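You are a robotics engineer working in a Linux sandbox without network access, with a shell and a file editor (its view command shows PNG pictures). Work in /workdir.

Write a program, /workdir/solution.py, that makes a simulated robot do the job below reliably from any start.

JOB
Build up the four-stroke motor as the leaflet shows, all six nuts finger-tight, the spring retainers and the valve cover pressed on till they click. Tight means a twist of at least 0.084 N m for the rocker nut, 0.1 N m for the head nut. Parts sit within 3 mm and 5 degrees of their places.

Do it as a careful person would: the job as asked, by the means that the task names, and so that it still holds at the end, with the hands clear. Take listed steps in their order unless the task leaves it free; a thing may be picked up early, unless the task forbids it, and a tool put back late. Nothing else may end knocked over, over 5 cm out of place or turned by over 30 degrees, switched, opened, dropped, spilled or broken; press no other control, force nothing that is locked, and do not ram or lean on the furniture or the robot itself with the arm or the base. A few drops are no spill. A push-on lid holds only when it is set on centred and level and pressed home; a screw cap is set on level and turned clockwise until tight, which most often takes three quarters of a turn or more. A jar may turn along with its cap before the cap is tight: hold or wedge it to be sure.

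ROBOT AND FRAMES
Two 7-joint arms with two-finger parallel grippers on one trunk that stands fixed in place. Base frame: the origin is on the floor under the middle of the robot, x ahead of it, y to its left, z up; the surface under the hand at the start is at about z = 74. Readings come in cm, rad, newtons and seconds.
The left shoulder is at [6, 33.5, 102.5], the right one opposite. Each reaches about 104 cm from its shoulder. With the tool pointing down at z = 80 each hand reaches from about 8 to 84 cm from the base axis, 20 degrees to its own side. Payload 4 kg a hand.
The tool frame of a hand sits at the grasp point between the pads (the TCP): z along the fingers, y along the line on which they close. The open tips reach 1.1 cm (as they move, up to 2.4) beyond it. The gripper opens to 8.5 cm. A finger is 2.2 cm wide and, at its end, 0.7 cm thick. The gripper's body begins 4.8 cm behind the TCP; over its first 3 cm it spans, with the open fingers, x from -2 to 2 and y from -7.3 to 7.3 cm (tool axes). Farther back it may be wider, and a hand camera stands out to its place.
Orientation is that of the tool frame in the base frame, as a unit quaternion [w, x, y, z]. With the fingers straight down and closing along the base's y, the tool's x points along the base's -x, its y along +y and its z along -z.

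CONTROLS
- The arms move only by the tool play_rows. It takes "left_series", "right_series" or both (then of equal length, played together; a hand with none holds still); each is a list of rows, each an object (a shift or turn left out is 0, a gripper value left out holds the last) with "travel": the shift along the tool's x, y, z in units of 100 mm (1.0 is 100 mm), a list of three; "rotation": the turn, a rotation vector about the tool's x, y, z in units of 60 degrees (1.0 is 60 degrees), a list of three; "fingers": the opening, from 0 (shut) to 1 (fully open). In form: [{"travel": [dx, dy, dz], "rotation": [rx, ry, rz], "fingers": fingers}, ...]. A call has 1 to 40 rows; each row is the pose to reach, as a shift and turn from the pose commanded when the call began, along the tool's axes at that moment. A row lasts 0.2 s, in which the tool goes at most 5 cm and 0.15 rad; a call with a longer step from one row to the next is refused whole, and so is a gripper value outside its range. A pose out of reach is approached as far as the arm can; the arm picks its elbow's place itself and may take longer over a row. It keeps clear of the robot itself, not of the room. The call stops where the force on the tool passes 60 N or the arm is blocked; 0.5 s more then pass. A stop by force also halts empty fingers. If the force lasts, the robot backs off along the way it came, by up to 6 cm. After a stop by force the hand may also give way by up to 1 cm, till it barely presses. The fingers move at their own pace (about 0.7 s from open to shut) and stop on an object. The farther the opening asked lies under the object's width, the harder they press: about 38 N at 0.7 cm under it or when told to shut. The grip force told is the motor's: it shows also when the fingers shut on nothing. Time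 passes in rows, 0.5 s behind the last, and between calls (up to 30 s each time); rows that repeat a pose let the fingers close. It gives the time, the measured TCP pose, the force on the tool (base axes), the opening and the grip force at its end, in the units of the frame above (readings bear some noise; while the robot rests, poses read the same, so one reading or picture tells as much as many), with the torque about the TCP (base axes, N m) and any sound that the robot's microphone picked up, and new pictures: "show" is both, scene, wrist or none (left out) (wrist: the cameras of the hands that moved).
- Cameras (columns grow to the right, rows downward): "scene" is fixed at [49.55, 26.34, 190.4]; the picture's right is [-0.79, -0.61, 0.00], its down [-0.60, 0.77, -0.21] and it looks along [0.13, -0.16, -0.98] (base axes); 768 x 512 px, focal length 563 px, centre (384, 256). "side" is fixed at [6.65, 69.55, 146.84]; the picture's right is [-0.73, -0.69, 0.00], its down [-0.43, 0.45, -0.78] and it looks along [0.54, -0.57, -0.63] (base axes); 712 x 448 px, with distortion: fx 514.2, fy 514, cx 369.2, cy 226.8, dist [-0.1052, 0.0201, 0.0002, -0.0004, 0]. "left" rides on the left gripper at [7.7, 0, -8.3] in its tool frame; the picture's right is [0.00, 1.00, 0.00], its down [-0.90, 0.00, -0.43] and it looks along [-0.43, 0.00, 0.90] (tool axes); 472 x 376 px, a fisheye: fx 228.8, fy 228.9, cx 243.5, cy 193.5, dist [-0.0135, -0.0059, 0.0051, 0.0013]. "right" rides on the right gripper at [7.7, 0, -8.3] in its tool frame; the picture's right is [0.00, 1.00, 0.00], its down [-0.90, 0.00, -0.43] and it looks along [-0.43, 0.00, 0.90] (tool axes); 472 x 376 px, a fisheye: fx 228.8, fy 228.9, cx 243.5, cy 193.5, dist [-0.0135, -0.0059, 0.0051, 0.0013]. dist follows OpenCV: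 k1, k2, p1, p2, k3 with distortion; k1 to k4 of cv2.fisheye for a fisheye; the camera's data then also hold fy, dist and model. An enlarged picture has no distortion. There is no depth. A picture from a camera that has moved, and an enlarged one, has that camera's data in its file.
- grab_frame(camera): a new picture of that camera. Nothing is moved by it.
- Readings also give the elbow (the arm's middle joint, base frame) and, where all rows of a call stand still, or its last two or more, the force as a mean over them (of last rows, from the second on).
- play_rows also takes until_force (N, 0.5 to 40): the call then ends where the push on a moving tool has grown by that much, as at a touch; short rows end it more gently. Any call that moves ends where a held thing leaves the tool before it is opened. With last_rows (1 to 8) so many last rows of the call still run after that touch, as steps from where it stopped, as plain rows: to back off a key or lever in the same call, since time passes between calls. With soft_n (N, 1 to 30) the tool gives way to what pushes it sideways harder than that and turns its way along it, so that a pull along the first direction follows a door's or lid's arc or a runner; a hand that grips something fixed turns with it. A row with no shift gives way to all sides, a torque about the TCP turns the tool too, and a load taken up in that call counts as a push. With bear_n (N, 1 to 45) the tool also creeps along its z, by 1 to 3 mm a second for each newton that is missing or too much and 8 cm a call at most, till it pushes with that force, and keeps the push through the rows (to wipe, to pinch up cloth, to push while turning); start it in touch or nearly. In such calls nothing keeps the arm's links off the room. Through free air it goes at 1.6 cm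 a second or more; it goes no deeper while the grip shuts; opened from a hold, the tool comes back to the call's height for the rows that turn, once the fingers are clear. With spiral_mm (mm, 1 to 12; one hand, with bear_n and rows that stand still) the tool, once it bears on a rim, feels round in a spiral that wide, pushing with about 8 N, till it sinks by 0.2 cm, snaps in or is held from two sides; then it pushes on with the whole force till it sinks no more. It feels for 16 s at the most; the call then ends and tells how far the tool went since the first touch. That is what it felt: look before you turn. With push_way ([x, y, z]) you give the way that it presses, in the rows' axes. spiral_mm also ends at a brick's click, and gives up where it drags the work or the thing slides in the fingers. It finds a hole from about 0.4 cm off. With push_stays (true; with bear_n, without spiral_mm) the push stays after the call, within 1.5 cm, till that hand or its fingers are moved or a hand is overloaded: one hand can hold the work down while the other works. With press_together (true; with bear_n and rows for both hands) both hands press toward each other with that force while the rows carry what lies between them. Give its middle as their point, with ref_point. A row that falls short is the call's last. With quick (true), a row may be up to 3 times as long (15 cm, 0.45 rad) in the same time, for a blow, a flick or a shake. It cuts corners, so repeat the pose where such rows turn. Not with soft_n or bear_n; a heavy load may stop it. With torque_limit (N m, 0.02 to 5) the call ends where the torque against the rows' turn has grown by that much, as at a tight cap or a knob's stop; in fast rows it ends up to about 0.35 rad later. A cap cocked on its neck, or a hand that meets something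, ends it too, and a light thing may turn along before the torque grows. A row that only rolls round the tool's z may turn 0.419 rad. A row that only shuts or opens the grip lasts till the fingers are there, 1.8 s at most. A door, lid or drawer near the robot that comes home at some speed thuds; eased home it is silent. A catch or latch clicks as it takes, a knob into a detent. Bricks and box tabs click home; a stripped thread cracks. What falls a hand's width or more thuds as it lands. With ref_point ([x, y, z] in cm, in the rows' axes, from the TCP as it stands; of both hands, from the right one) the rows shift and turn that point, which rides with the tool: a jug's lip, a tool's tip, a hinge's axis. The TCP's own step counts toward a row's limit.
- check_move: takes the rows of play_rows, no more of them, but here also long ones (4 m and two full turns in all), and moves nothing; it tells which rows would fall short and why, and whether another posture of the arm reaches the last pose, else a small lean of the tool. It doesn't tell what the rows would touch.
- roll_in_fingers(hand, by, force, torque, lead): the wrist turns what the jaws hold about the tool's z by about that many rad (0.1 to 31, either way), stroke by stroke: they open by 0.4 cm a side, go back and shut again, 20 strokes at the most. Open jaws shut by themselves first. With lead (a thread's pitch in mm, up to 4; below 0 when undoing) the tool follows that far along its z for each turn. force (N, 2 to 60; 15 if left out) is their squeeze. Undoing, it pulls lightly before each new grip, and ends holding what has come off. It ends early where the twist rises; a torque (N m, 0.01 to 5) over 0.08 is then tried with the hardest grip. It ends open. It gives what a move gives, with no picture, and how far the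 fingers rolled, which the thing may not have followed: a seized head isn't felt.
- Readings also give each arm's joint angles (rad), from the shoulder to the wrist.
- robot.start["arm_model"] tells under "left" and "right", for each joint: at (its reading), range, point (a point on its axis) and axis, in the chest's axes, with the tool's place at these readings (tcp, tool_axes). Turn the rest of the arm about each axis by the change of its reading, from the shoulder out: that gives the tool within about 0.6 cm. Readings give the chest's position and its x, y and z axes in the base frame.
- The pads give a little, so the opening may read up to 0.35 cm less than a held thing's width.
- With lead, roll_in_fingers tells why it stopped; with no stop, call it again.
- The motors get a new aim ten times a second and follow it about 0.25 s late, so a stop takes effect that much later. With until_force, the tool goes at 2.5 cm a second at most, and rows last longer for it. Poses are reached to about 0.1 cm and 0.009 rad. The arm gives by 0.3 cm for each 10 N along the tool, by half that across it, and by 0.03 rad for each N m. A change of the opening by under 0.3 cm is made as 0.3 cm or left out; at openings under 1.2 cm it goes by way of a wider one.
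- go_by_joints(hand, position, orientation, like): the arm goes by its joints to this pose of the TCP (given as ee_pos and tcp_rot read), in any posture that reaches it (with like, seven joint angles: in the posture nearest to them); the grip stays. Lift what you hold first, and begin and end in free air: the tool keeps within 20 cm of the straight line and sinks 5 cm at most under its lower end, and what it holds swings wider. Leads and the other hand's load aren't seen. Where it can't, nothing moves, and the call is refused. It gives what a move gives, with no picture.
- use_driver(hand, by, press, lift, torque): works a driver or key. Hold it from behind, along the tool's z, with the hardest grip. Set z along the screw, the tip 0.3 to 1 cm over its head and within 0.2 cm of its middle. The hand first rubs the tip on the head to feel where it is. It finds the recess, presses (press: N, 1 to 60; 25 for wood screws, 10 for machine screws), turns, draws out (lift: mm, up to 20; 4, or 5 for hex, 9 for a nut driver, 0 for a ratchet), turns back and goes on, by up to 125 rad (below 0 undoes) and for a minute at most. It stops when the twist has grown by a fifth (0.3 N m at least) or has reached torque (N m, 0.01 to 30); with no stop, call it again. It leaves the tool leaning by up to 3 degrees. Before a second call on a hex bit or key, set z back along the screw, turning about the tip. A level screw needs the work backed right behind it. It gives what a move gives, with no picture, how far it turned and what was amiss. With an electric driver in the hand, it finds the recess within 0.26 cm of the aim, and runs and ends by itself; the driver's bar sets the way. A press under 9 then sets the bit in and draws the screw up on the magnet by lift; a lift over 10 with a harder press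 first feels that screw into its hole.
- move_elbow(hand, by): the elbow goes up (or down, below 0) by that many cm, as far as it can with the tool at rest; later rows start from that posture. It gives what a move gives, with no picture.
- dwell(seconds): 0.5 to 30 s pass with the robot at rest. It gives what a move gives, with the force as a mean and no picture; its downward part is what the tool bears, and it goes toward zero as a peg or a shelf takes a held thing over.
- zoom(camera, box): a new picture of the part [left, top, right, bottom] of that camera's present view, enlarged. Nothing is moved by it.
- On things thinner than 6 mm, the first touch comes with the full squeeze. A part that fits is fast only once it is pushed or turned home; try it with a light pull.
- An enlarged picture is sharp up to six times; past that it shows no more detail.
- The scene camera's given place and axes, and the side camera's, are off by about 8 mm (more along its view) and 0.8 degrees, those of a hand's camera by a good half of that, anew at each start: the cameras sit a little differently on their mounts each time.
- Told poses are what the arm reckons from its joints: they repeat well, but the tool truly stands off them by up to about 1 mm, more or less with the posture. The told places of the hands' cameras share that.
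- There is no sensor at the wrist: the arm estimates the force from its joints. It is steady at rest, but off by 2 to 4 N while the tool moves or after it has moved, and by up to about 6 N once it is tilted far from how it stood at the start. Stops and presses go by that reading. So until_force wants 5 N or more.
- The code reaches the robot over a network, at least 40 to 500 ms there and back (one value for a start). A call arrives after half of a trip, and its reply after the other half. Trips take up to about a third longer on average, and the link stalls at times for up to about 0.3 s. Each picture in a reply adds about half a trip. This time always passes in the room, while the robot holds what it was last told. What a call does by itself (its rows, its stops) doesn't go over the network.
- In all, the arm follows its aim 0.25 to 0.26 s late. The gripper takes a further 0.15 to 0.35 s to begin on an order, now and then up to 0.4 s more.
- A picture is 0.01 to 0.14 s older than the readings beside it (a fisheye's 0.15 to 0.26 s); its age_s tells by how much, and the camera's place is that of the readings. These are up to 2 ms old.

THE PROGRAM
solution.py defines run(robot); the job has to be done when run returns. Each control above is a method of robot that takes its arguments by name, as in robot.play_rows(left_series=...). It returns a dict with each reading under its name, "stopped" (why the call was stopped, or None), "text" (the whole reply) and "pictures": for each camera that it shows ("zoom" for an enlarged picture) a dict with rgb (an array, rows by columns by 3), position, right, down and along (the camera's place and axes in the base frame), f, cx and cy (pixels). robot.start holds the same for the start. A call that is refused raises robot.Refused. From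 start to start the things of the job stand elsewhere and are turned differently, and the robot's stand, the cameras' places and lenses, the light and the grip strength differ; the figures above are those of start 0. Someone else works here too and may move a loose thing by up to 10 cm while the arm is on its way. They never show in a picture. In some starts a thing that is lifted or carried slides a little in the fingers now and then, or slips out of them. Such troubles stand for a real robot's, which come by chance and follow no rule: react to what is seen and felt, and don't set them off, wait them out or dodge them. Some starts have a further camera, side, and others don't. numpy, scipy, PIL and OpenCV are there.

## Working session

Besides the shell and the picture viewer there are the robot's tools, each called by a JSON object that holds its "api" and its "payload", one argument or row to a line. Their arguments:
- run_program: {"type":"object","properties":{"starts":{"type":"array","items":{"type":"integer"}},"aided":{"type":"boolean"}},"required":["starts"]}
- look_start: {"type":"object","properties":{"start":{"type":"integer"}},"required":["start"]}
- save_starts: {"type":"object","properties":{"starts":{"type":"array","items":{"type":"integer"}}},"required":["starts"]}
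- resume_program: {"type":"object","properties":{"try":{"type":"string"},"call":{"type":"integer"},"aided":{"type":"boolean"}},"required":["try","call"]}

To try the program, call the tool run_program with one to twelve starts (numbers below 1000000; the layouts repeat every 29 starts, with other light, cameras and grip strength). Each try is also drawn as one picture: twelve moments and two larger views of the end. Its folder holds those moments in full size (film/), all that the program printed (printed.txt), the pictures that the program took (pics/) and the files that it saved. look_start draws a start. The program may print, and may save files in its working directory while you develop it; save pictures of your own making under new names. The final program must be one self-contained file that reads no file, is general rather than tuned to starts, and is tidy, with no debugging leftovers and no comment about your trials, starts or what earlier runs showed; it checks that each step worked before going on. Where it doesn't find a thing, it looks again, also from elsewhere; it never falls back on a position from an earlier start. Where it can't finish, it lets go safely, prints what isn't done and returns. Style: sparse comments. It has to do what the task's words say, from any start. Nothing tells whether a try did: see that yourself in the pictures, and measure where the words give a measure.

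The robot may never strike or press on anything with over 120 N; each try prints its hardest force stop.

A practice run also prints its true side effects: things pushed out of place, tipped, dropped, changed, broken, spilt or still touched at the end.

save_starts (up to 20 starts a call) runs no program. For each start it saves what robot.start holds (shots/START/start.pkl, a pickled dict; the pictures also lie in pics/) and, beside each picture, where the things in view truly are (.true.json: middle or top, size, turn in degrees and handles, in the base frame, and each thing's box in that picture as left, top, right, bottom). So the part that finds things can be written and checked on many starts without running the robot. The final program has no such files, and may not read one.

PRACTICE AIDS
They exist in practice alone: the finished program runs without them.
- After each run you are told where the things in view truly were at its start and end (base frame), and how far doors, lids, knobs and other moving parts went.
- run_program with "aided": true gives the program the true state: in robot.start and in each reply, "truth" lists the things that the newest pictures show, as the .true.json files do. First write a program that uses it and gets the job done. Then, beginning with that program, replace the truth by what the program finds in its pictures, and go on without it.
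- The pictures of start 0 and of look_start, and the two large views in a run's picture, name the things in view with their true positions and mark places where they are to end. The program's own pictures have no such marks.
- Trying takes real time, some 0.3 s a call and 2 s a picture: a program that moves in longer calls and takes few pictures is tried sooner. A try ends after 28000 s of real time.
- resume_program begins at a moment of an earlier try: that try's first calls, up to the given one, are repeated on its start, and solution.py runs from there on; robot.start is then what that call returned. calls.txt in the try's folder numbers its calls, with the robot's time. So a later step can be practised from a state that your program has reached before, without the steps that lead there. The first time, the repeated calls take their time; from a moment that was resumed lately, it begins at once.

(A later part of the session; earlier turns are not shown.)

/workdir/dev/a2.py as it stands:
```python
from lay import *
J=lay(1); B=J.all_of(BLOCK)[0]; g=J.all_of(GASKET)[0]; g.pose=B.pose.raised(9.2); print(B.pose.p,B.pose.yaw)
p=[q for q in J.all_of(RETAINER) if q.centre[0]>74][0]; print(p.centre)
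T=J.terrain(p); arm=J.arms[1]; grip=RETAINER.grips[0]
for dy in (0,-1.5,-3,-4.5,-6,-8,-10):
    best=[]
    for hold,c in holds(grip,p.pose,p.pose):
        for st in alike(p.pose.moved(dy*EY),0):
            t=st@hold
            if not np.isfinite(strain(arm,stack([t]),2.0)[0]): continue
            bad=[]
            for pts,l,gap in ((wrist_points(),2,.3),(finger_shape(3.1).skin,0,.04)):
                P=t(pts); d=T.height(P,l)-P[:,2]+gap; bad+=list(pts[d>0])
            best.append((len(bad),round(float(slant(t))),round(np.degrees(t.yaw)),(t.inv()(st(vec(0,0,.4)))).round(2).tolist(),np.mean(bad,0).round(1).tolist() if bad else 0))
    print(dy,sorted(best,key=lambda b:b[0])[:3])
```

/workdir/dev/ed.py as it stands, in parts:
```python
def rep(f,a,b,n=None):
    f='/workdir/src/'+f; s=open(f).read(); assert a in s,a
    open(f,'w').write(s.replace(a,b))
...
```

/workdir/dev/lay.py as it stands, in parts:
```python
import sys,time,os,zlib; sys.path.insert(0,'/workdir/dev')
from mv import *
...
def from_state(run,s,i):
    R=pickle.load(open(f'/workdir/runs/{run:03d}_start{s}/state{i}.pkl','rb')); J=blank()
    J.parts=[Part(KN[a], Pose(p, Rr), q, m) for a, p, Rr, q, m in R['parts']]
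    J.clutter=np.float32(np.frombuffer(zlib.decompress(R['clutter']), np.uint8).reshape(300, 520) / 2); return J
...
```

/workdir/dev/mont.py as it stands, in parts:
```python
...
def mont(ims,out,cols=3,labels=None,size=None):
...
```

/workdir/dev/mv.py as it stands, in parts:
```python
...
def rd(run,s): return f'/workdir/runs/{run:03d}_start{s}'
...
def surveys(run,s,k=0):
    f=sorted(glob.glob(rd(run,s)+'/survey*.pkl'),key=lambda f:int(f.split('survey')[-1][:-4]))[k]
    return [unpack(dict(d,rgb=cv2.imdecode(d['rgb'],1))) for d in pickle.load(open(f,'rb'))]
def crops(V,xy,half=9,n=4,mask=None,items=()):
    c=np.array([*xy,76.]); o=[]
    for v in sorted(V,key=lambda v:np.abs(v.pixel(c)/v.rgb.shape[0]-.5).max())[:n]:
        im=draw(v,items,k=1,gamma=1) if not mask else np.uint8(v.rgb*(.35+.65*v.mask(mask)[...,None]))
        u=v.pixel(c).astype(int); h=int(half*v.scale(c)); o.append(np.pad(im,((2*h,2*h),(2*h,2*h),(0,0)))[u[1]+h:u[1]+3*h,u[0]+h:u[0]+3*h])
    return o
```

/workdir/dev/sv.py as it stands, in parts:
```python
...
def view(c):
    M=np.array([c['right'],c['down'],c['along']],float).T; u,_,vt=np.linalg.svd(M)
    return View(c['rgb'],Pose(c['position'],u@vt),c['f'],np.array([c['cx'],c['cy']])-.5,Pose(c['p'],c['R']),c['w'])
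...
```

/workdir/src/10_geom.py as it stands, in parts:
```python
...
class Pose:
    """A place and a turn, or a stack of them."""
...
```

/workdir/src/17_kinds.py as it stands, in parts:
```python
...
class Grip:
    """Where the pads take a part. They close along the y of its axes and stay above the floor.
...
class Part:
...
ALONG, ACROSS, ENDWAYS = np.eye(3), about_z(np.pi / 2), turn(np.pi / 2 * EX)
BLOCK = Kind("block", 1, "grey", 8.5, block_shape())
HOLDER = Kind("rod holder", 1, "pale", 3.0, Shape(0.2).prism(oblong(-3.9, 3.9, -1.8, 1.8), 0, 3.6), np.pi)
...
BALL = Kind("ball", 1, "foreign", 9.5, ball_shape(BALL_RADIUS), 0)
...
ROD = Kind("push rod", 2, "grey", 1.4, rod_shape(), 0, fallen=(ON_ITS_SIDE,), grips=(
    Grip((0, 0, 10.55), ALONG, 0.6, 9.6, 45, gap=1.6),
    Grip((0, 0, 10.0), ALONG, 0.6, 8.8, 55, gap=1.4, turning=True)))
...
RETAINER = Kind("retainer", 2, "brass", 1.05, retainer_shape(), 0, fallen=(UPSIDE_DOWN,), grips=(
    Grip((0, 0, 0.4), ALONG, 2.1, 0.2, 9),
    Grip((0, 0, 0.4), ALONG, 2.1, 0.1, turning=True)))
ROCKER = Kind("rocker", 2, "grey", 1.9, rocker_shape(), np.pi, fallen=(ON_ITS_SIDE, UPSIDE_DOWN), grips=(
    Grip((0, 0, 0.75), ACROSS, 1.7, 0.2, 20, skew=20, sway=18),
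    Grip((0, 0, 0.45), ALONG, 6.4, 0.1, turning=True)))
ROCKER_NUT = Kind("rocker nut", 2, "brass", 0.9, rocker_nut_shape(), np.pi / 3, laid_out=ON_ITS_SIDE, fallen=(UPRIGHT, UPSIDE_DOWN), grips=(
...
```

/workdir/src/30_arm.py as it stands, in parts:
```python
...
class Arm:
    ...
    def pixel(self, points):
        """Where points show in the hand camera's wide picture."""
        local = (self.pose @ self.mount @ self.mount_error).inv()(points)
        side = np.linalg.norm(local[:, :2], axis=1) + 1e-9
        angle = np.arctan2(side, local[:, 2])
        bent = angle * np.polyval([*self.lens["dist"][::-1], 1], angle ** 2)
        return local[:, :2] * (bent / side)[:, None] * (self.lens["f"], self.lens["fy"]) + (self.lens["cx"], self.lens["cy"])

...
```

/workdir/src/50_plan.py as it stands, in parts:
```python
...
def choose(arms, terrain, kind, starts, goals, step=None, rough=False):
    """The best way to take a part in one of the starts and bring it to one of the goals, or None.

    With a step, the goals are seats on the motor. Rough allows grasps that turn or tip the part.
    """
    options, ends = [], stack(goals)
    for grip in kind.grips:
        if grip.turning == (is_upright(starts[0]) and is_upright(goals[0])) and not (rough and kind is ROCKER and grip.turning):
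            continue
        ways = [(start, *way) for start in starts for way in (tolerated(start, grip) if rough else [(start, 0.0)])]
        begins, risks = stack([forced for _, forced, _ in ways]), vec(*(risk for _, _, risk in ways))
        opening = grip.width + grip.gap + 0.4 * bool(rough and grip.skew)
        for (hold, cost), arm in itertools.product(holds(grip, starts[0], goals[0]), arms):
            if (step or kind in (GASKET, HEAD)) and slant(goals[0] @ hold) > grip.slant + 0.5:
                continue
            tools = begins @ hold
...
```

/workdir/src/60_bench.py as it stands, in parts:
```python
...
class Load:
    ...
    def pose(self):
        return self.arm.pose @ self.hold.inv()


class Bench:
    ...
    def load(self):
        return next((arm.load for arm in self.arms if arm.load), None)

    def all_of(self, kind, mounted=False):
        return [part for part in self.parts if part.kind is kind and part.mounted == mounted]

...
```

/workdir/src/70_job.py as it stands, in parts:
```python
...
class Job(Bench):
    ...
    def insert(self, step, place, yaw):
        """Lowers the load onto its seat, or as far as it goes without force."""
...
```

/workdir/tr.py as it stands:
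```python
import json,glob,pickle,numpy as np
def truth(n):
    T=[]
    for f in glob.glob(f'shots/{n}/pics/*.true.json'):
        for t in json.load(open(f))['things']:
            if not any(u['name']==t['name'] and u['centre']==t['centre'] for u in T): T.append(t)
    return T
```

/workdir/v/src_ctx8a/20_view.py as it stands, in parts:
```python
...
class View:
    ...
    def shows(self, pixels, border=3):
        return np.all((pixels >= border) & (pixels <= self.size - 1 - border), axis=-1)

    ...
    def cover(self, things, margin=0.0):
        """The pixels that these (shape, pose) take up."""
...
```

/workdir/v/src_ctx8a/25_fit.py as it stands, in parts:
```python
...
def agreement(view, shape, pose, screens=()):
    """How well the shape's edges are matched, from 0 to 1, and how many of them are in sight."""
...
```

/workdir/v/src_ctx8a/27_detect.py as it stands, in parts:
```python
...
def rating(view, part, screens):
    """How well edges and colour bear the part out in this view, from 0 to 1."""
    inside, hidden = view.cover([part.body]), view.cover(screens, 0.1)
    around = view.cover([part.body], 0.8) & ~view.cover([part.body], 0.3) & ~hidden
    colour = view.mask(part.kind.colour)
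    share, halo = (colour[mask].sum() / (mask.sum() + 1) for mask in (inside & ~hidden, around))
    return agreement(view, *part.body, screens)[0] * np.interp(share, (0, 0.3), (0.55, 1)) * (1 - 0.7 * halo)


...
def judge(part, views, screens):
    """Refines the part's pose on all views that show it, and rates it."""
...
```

View /workdir/v/a.png

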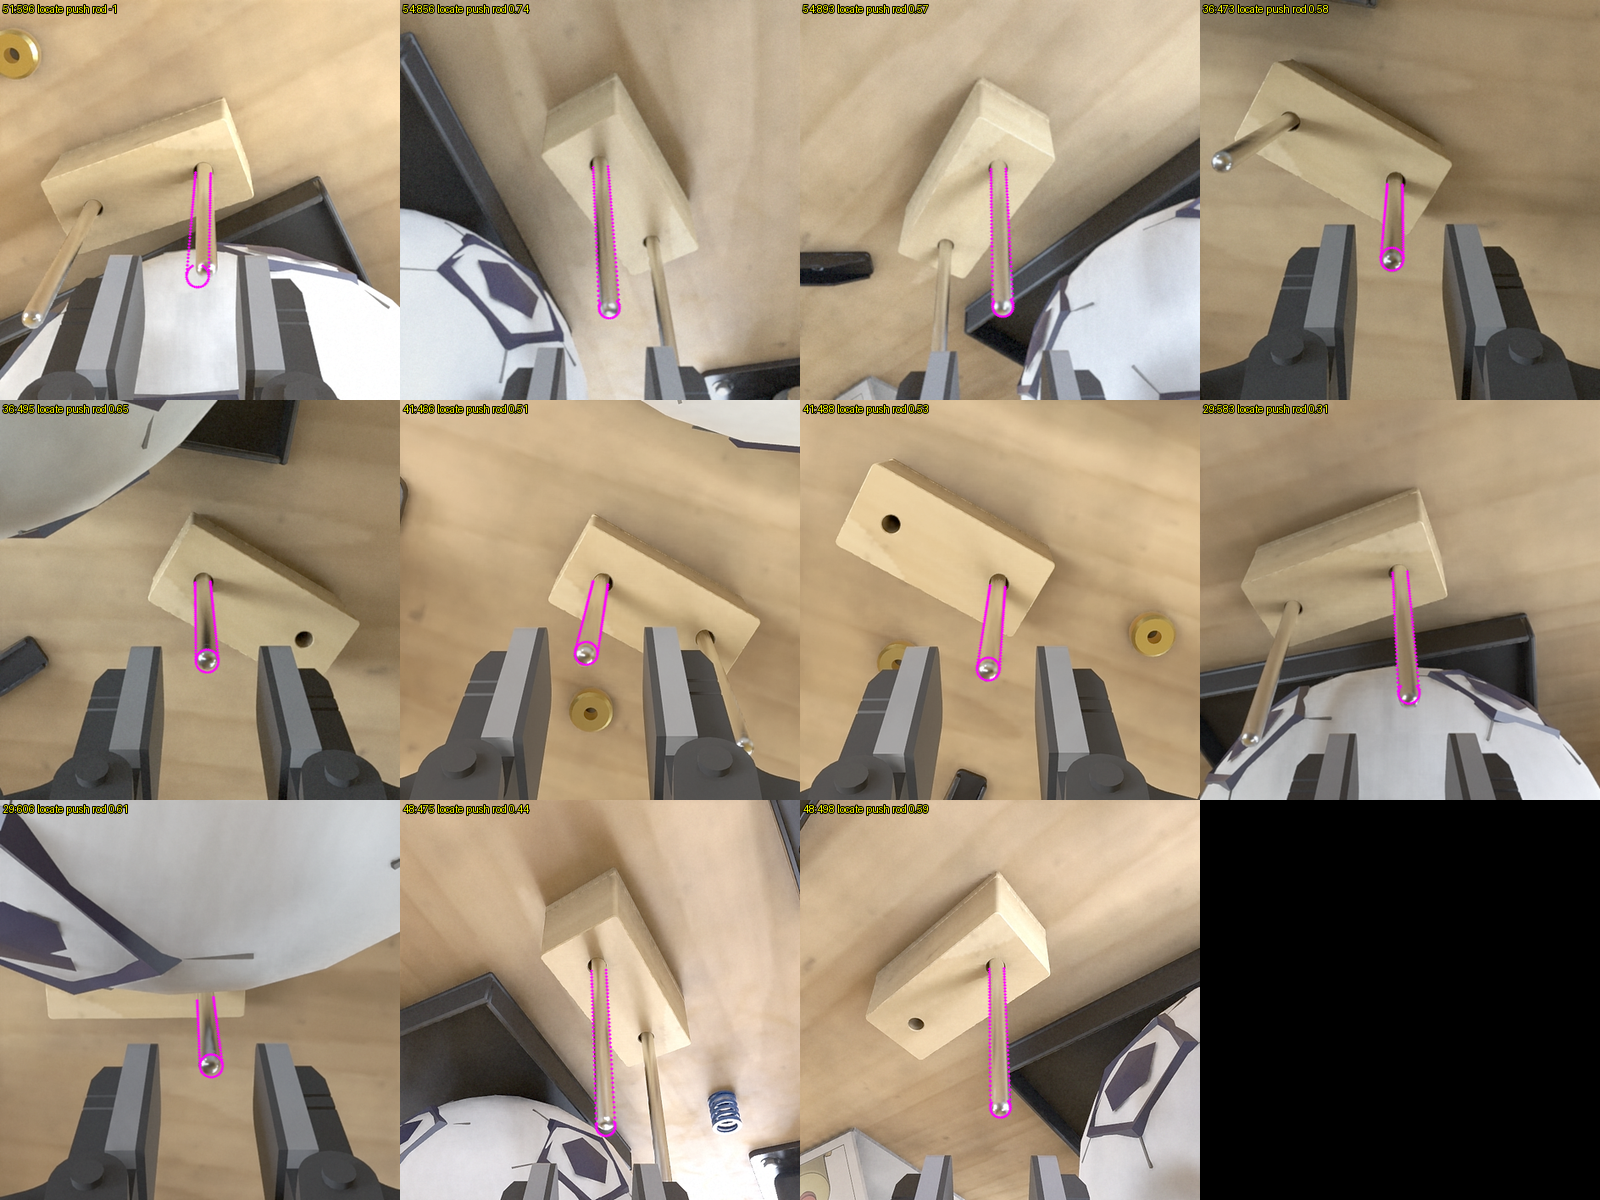

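```bash
cd /workdir; cat > /tmp/e.py <<'E'
import sys; sys.path.insert(0,'/workdir/dev')
from ed import *
rep('17_kinds.py','''    Grip((0, 0, 0.4), ALONG, 2.1, 0.2, 9),
''','''    Grip((0, 0, 0.4), ALONG, 2.1, 0.2, 9),
    Grip((0, 0, 0.55), ALONG, 2.1, 0.1),
''')
rep('17_kinds.py','''    Grip((0, 0, 0.45), ALONG, 6.4, 0.1, turning=True)))''','''    *(Grip((0, 0, 0.45), ALONG, 6.4, 0.1, turning=turning) for turning in (False, True))))''')
rep('50_plan.py',''' and not (rough and kind is ROCKER and grip.turning):''',':')
rep('27_detect.py','''    inside, hidden = view.cover([part.body]), view.cover(screens, 0.1)
''','''    if part.kind is ROD:
        return agreement(view, *part.body, screens)[0]
    inside, hidden = view.cover([part.body]), view.cover(screens, 0.1)
''')
E
python /tmp/e.py; cat > dev/a3.py <<'E'
from lay import *
for s in (29,32,34,38,41,46,48,51,54,57):
    fs=sorted(glob.glob(rd(32,s)+'/survey*.pkl'),key=lambda f:int(f.split('survey')[-1][:-4]))
    st={i:pickle.load(open(rd(32,s)+f'/state{i}.pkl','rb'))['n'] for i in range(18) if os.path.exists(rd(32,s)+f'/state{i}.pkl')}
    J=from_state(32,s,0); H=J.all_of(HOLDER)[0]; out=[]
    for k,f in list(enumerate(fs))[:1]+list(enumerate(fs))[1:][-2:]:
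        n=int(f.split('survey')[-1][:-4]); step=max([i for i in st if st[i]<=n],default=0)
        V=surveys(32,s,k); sc=[H.body]+[p.body for p in J.all_of(BALL)]
        q=[judge(Part(ROD,H.pose@Pose((x,0,.6))),[v for v in V if v.shows(v.pixel(H.centre),-50)],sc).quality for x in (-2.35,2.35)]
        out.append((step,len(V),np.round(q,2).tolist()))
    print(s,out,flush=True)
E
python dev/a3.py > v/l3.txt & bash dev/dry.sh "[1]"; wait; cat v/l3.txt
```

```text
1 rocker(64,-15)r SH c5 r1.6 g0 s17/16; RAKE retainer(75,-1) ([-0.0, -3.4, 0.0], 16); RAKE retainer(75,-4) ([-0.0, -3.4, 0.0], 6); RAKE retainer(75,-7) None; |; head nut(75,6)l SH c4 r1.0 g0 s12/12; head nut(77,-22)r SH c6 r2.5 g0 s20/20; spring(76,-28)r SH c5 r1.0 g0 s20/20; retainer(62,7)l SH c6 r1.0 g1 s25/25; RAKE retainer(75,-7) None; rocker(78,-10)r SH c7 r2.2 g0 s20/20; RAKE retainer(75,-7) None; FAIL there is no way to take the retainer [[75.0, -7.0]]; rocker nut(71,-44)r SH c1 r0.0 g1 s0/0; rocker nut(55,5)r SH c1 r0.0 g2 s0/0; 48s
29 [(0, 18, [0.5, 0.62])]
32 [(0, 18, [0.56, 0.57]), (12, 4, [0.06, 0.13]), (16, 18, [0.04, 0.08])]
34 [(0, 18, [0.74, 0.34]), (1, 4, [0.0, 0.5])]
38 [(0, 18, [0.61, 0.54])]
41 [(0, 18, [0.6, 0.55]), (13, 4, [0.0, 0.13]), (16, 4, [0.0, 0.14])]
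46 [(0, 18, [0.73, 0.69]), (12, 4, [0.04, 0.13])]
48 [(0, 18, [0.55, 0.65])]
51 [(0, 18, [0.37, 0.45]), (8, 18, [0.32, 0.5]), (9, 18, [0.36, 0.45])]
54 [(0, 18, [0.47, 0.41]), (9, 18, [0.45, 0.05]), (9, 4, [0.42, 0.0])]
57 [(0, 18, [0.61, 0.59]), (1, 4, [0.0, 0.0]), (12, 4, [0.04, 0.14])]
```

```bash
cd /workdir; sed -i 's/RETAINER.grips\[0\]/RETAINER.grips[1]/' dev/a2.py; python dev/a2.py
```

```text
[67.   -3.04 74.  ] -1.5739937216961453
[74.95 -1.34 74.37]
0 [(9, 8, -180, [0.72, 0.0, 2.18], [2.0, 0.8, -6.9]), (9, 8, -180, [0.72, 0.0, 2.18], [2.0, 0.8, -6.9]), (12, 8, 0, [-0.72, 0.0, 2.18], [-2.0, -0.9, -6.7])]
-1.5 [(0, 6, 0, [-0.62, 0.0, 2.18], 0), (0, 6, 0, [-0.62, 0.0, 2.18], 0), (9, 8, -180, [0.72, 0.0, 2.18], [2.0, 0.8, -6.9])]
-3 [(0, 6, 0, [-0.62, -0.0, 2.18], 0), (0, 6, 0, [-0.62, -0.0, 2.18], 0), (9, 8, 0, [-0.72, -0.0, 2.18], [-2.0, -1.0, -6.9])]
-4.5 [(0, 4, 0, [-0.41, 0.0, 2.18], 0), (0, 4, 0, [-0.61, 0.0, 2.18], 0), (0, 4, 0, [-0.41, 0.0, 2.18], 0)]
-6 [(4, 4, 170, [0.41, -0.0, 2.18], [3.6, -1.3, -10.3]), (4, 4, 170, [0.61, 0.0, 2.18], [3.6, -1.3, -10.3]), (4, 4, 170, [0.41, -0.0, 2.18], [3.6, -1.3, -10.3])]
-8 [(2, 4, 160, [0.61, -0.0, 2.18], [3.8, -0.5, -10.3]), (2, 4, 160, [0.61, -0.0, 2.18], [3.8, -0.5, -10.3]), (3, 8, 160, [0.72, 0.0, 2.18], [3.8, -0.5, -10.7])]
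-10 [(0, 6, 170, [0.62, -0.0, 2.18], 0), (0, 4, 170, [0.41, -0.0, 2.18], 0), (0, 4, 170, [0.61, 0.0, 2.18], 0)]
```

```bash
cd /workdir; grep -n "slipped" runs/032_start*/log.txt | grep TROUBLE | cut -c1-190; n=$(grep -n -m1 "slipped" runs/032_start51/log.txt | cut -d: -f1); sed -n "$((n-8)),$((n+16))p" runs/032_start51/log.txt | cut -c1-210; ls runs/032_start51/survey*; grep -h STOCK runs/032_start51/log.txt | sed -n 1,5p | sed 's/ball.*peg stand//' | cut -c1-520
```

```text
runs/032_start41/log.txt:603:[628 1556s] TROUBLE Trouble('the rocker slipped out') ['attempt', 'fetch', 'take', 'follow', 'play', 'note']
runs/032_start41/log.txt:776:[800 1973s] TROUBLE Trouble('the rocker nut slipped out') ['attempt', 'fetch', 'take', 'follow', 'play', 'note']
runs/032_start51/log.txt:69:[145 206s] TROUBLE Trouble('the gasket slipped out') ['attempt', 'insert', 'travel', 'follow', 'play', 'note']
runs/032_start54/log.txt:379:[444 877s] TROUBLE Trouble('the head nut slipped out') ['attempt', 'insert', 'travel', 'follow', 'play', 'note']
runs/032_start54/log.txt:600:[860 1297s] TROUBLE Trouble('the push rod slipped out') ['attempt', 'fetch', 'take', 'follow', 'play', 'note']
[138 194s]    . l 12  g4.7 [68.68 24.39 80.1 ] e [-0.07  0.03  0.01] F [ 1.6  0.1 -1.2] M0.03 w 4.68 0.0 q7 -0.4 
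[139 196s]    . dwell [68.71 24.38 80.11] e [-0.04  0.02  0.02] 
[140 196s] locate gasket q 0.87 d(base) [-0.04  0.12 -0.  ] d(tool) [-0.03 -0.12  0.  ] r(tool) [-0.   0.   0.1] at [70.34 20.21 75.6 ] TRUE head gasket [0.16 0.19 0.  ] y-85.0 t0 [75.6, 75.8]
[141 198s]    . l 4   [68.71 24.5  79.37] e [-0.    0.02  0.03] F [-0.4 -0.8 -0.1] M0.02 w 4.68 0.1 q7 -0.4 
[142 200s]    . l 6 {'until_force': 8}  [68.68 24.48 77.54] e [-0.03  0.   -0.05] F [-0.9  0.4  0.3] M0.13 w 4.68 0.2 q7 -0.4 
[143 202s]    . l 1  g3.4 [68.68 24.48 77.59] e [-0.03  0.    0.  ] F [-0.9  0.3  0.3] M0.13 w 3.84 16.8 q7 -0.4 
[144 204s]    . l 4   [68.75 24.49 79.07] e [ 0.04  0.01 -0.02] F [ 0.2  0.5 -0.9] M-0.08 w 3.84 17.2 q7 -0.4 
[145 206s]    . l 12   [68.38 23.47 90.37] e [ 7.82 22.24 -0.12] F [0.4 0.1 0. ] M-0.03 w 3.43 0.1 q7 -0.4 stopped in row 4 (left hand): the held thing left the tool; RESYNC
[145 206s] TROUBLE Trouble('the gasket slipped out') ['attempt', 'insert', 'travel', 'follow', 'play', 'note']
[145 206s] RECOVER
[146 207s]    . dwell [68.37 23.47 90.38] e [-0.01  0.    0.01] 
[147 208s]    . l 1  g4.1 [68.37 23.47 90.38] e [-0.01  0.    0.01] F [ 0.8  0.1 -0.2] M-0.03 w 4.08 0.1 q7 -0.4 
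[148 210s]    . l 6   [68.36 23.52 93.43] e [-0.02  0.05  0.06] F [ 0.  -1.5 -0.7] M0.02 w 4.08 0.0 q7 -0.4 
[149 212s]    . dwell [68.36 23.52 93.41] e [-0.02  0.05  0.04] 
[150 215s]    . l 11  g8.5 [ 57.94  10.05 106.  ] e [-0.06  0.05  0.  ] F [ 0.5 -0.1  0.5] M0.05 w 8.52 0.1 q7 -0.6 
[151 216s]    . dwell [ 57.96  10.05 105.99] e [-0.04  0.05 -0.01] 
[156 221s]    . l 8  g8.5 [ 57.98  29.98 106.06] e [-0.02 -0.02  0.06] F [0. 0. 0.] M0.06 w 8.52 0.0 q7 -0.2 
[157 222s]    . dwell [ 57.94  30.   106.03] e [-0.06  0.    0.03] 
[162 228s]    . l 9  g8.5 [ 78.98  30.01 106.07] e [-0.02  0.01  0.07] F [-1.3  0.3 -0.5] M0.02 w 8.52 0.0 q7 -0.2 
[163 229s]    . dwell [ 79.02  29.99 106.01] e [ 0.02 -0.01  0.01] 
[164 230s]    . dwell [ 79.02  30.   106.02] e [0.02 0.   0.02] 
[169 236s]    . l 9  g8.5 [ 78.96   9.99 106.03] e [-0.04 -0.01  0.03] F [-1.3  0.8 -2.1] M-0.07 w 8.52 0.1 q7 -0.5 
[170 237s]    . dwell [ 78.95   9.99 106.02] e [-0.05 -0.01  0.02] 
[174 237s] STOCK ball(83,-29)1.00 leaflet(87,13)1.00 leaflet(87,-71)1.00 block(62,-3)0.82 head(40,21)0.67 cover(55,24)0.81 guide plate(45,1)0.78 peg stand(69,-50)0.81 rod holder(72,-27)0.71 spring(71,-43)0.89 s
[175 245s]    . l 12  g8.5 [60.61  1.27 90.49] e [-0.02  0.03 -0.  ] F [ 1.  -0.3  0. ] M0.07 w 8.52 0.0 q7 -0.7 
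runs/032_start51/survey1114.pkl
runs/032_start51/survey1230.pkl
runs/032_start51/survey132.pkl
runs/032_start51/survey1347.pkl
runs/032_start51/survey1463.pkl
runs/032_start51/survey1580.pkl
runs/032_start51/survey174.pkl
runs/032_start51/survey571.pkl
runs/032_start51/survey620.pkl
runs/032_start51/survey766.pkl
runs/032_start51/survey882.pkl
runs/032_start51/survey998.pkl
[132 146s] STOCK (69,-50)0.81 rod holder(72,-27)0.71 spring(71,-43)0.89 spring(63,9)0.87 rocker(54,-38)0.85 retainer(65,-31)0.81 rocker(60,-24)0.81 retainer(46,-40)0.80 head nut(44,-29)0.63 head nut(38,-15)0.60 rocker nut(43,-4)0.59 head nut(52,-46)0.58 head nut(69,0)0.42 rocker nut(69,8)0.41 push rod(72,-30)0.71 push rod(72,-25)0.71 MISSING []
[174 237s] STOCK (69,-50)0.81 rod holder(72,-27)0.71 spring(71,-43)0.89 spring(63,9)0.87 rocker(54,-38)0.85 retainer(65,-31)0.81 rocker(60,-24)0.81 retainer(46,-40)0.80 head nut(44,-29)0.63 head nut(38,-15)0.60 rocker nut(43,-4)0.59 head nut(52,-46)0.58 head nut(69,0)0.42 rocker nut(69,8)0.41 push rod(72,-30)0.71 push rod(72,-25)0.71 gasket(70,19)0.91 MISSING []
[571 1315s] STOCK (69,-50)0.81 rod holder(72,-27)0.71 spring(71,-43)0.89 spring(63,9)0.87 rocker(54,-38)0.85 retainer(65,-31)0.81 rocker(60,-24)0.81 retainer(46,-40)0.80 rocker nut(43,-4)0.59 rocker nut(69,8)0.41 push rod(72,-30)0.71 push rod(72,-25)0.71 guide plate(42,7)0.75 MISSING []
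[620 1392s] STOCK (69,-50)0.81 spring(71,-43)0.89 spring(63,9)0.87 rocker(54,-38)0.85 retainer(65,-31)0.81 rocker(60,-24)0.81 retainer(46,-40)0.80 rocker nut(43,-4)0.59 rocker nut(69,8)0.41 rod holder(72,-27)0.75 push rod(77,-36)0.55 push rod(91,-21)0.43 MISSING []
[766 1591s] STOCK (69,-50)0.81 spring(63,9)0.87 rocker(54,-38)0.85 rocker(60,-24)0.81 retainer(46,-40)0.80 rocker nut(43,-4)0.59 rod holder(72,-27)0.75 push rod(77,-36)0.55 spring(46,6)0.87 retainer(36,4)0.79 rocker nut(69,8)0.52 push rod(91,-21)0.45 MISSING []
```

```bash
cd /workdir; sed -n "372,381p" runs/032_start54/log.txt | cut -c1-210; ls runs/032_start54/survey* | tr '\n' ' '; grep -h STOCK runs/032_start54/log.txt | sed -n 1,4p | sed 's/ball.*peg stand//' | cut -c1-520; grep "TRUE head nut" runs/032_start54/log.txt | sed -n 8,16p | cut -c1-220;  cat > dev/a4.py <<'E'
from lay import *
V=surveys(32,54,2); J=from_state(32,54,5); B=J.all_of(BLOCK)[0].pose; print(len(V),B.p)
mont(crops(V,B.p[:2],12,6),'v/a.png',3,None,520)
E
python dev/a4.py
```

```text
[438 867s]    . dwell [ 61.53 -11.25  79.44] e [-0.24 -0.09 -0.21] 
[439 867s] locate head nut q 0.65 d(base) [ 0.07 -0.03 -0.  ] d(tool) [ 0.04  0.06 -0.  ] r(tool) [-0.  -0.  -0.6] at [ 61.84 -11.2   74.  ] TRUE head nut [ 0.06 -0.1  -0.  ] y-178.0 t0 [74.0, 75.6]
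[440 868s]    . r 4   [ 61.87 -11.16  78.85] e [ 0.03  0.04 -0.05] F [-2.   0.5  1.2] M0.00 w 2.44 0.1 q7 -0.0 
[441 870s]    . r 6 {'until_force': 8}  [ 61.86 -11.15  77.09] e [ 0.02  0.05 -0.06] F [-2.8  0.4  1.1] M0.09 w 2.44 0.1 q7 -0.0 
[442 872s]    . r 1  g1.0 [ 61.85 -11.16  77.09] e [ 0.01  0.04 -0.06] F [-2.9  0.4  1.2] M0.10 w 1.27 14.2 q7 -0.0 
[443 873s]    . r 4   [ 61.92 -11.19  78.67] e [0.08 0.01 0.02] F [-1.1 -0.5 -2.8] M-0.28 w 1.27 21.1 q7 -0.0 
[444 877s]    . r 17   [58.46  6.   93.51] e [ 0.28 -0.75  1.92] F [-3.6 -2.3 -1.7] M-0.14 w 0.97 0.1 q7 1.0 heard: thud | stopped in row 15 (right hand): the held thing left the tool; RESYNC
[444 877s] TROUBLE Trouble('the head nut slipped out') ['attempt', 'insert', 'travel', 'follow', 'play', 'note']
[444 877s] RECOVER
[445 878s]    . dwell [58.46  6.   93.52] e [0.   0.   0.01] 
runs/032_start54/survey1058.pkl runs/032_start54/survey1174.pkl runs/032_start54/survey1290.pkl runs/032_start54/survey133.pkl runs/032_start54/survey1407.pkl runs/032_start54/survey1438.pkl runs/032_start54/survey225.pkl runs/032_start54/survey476.pkl runs/032_start54/survey593.pkl runs/032_start54/survey709.pkl runs/032_start54/survey826.pkl runs/032_start54/survey888.pkl [133 105s] STOCK (69,-35)0.73 rod holder(70,-16)0.63 spring(55,-5)0.90 spring(44,-18)0.89 rocker(41,8)0.84 rocker(69,-27)0.82 retainer(53,0)0.82 retainer(49,10)0.80 head nut(74,10)0.66 head nut(62,-11)0.66 head nut(71,4)0.66 head nut(49,-14)0.58 rocker nut(45,-2)0.58 rocker nut(63,-26)0.57 push rod(71,-19)0.63 push rod(70,-14)0.63 MISSING []
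[225 276s] STOCK (69,-35)0.73 rod holder(70,-16)0.63 spring(55,-5)0.90 spring(44,-18)0.89 rocker(41,8)0.84 rocker(69,-27)0.82 retainer(53,0)0.82 head nut(62,-11)0.66 head nut(49,-14)0.58 rocker nut(45,-2)0.58 rocker nut(63,-26)0.57 push rod(71,-19)0.63 push rod(70,-14)0.63 retainer(36,-4)0.84 head nut(36,-14)0.80 head nut(71,4)0.66 MISSING []
[476 910s] STOCK (69,-35)0.73 rod holder(70,-16)0.63 spring(55,-5)0.90 spring(44,-18)0.89 rocker(41,8)0.84 rocker(69,-27)0.82 retainer(53,0)0.82 rocker nut(45,-2)0.58 rocker nut(63,-26)0.57 push rod(71,-19)0.63 push rod(70,-14)0.63 retainer(36,-4)0.84 head nut(77,-5)0.32 MISSING []
[593 1003s] STOCK (69,-35)0.73 rod holder(70,-16)0.63 spring(55,-5)0.90 spring(44,-18)0.89 rocker(41,8)0.84 rocker(69,-27)0.82 retainer(53,0)0.82 rocker nut(45,-2)0.58 rocker nut(63,-26)0.57 push rod(71,-19)0.63 push rod(70,-14)0.63 retainer(36,-4)0.84 head nut(59,-55)0.37 MISSING []
[276 376s] gauge head nut q 0.63 d(base) [-0.03 -0.05 -0.03] d(tool) [-0.04 -0.04  0.03] r(tool) [ 0.2 -1.1 -0.2] at [65.77 17.19 88.5 ] TRUE head nut [ 0.03  0.1  -0.  ] y-170.0 t1 [88.5, 90.2]
[281 382s] bottom head nut q 0.69 d(base) [ 0.01 -0.03 -0.01] d(tool) [-0.03  0.    0.01] r(tool) [-0.  -0.5  0.2] at [65.78 17.08 87.03] TRUE head nut [0.02 0.11 0.07] y-170.0 t0 [87.1, 88.7]
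[323 527s] check head nut q 0.74 d(base) [ 0.04  0.05 -0.06] d(tool) [-0.   -0.06  0.06] r(tool) [  0.1  -0.1 -35.8] at [65.81 17.21 86.34] TRUE head nut [-0.01 -0.    0.06] y167.0 t0 [86.4, 88.0]
[326 533s] locate head nut q 0.77 d(base) [ 0.14 -0.08 -0.  ] d(tool) [ 0.16 -0.01  0.  ] r(tool) [-0.   0.   6.4] at [ 49.5  -13.58  74.  ] TRUE head nut [-0.   -0.02 -0.  ] y110.0 t0 [74.0, 75.6]
[334 547s] gauge head nut q 0.68 d(base) [-0.02 -0.08  0.01] d(tool) [-0.08 -0.02 -0.01] r(tool) [-0.  -0.9 -0.2] at [65.66  6.65 88.57] TRUE head nut [0.04 0.14 0.03] y-119.0 t0 [88.6, 90.2]
[338 552s] bottom head nut q 0.72 d(base) [ 0.   -0.04 -0.05] d(tool) [-0.04  0.    0.05] r(tool) [-0. -1.  0.] at [65.78  6.7  87.03] TRUE head nut [0.02 0.09 0.07] y-120.0 t0 [87.1, 88.7]
[381 701s] check head nut q 0.74 d(base) [ 0.03  0.04 -0.01] d(tool) [-0.01 -0.05  0.01] r(tool) [  0.2  -0.1 -37.8] at [65.83  6.78 86.39] TRUE head nut [-0.03  0.02  0.01] y-142.0 t0 [86.3, 88.0]
[384 706s] locate head nut q 0.69 d(base) [ 0.04 -0.01 -0.  ] d(tool) [ 0.04 -0.01 -0.  ] r(tool) [0.  0.  0.6] at [36.04 15.99 74.  ] TRUE head nut [ 0.06  0.01 -0.  ] y126.0 t0 [74.0, 75.6]
[392 720s] gauge head nut q 0.6 d(base) [-0.01 -0.04 -0.01] d(tool) [-0.04 -0.02  0.02] r(tool) [-0.1 -0.8 -0.1] at [58.2  17.04 88.49] TRUE head nut [0.   0.05 0.01] y-110.0 t1 [88.5, 90.1]
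4 [61.92 11.97 74.  ]
```

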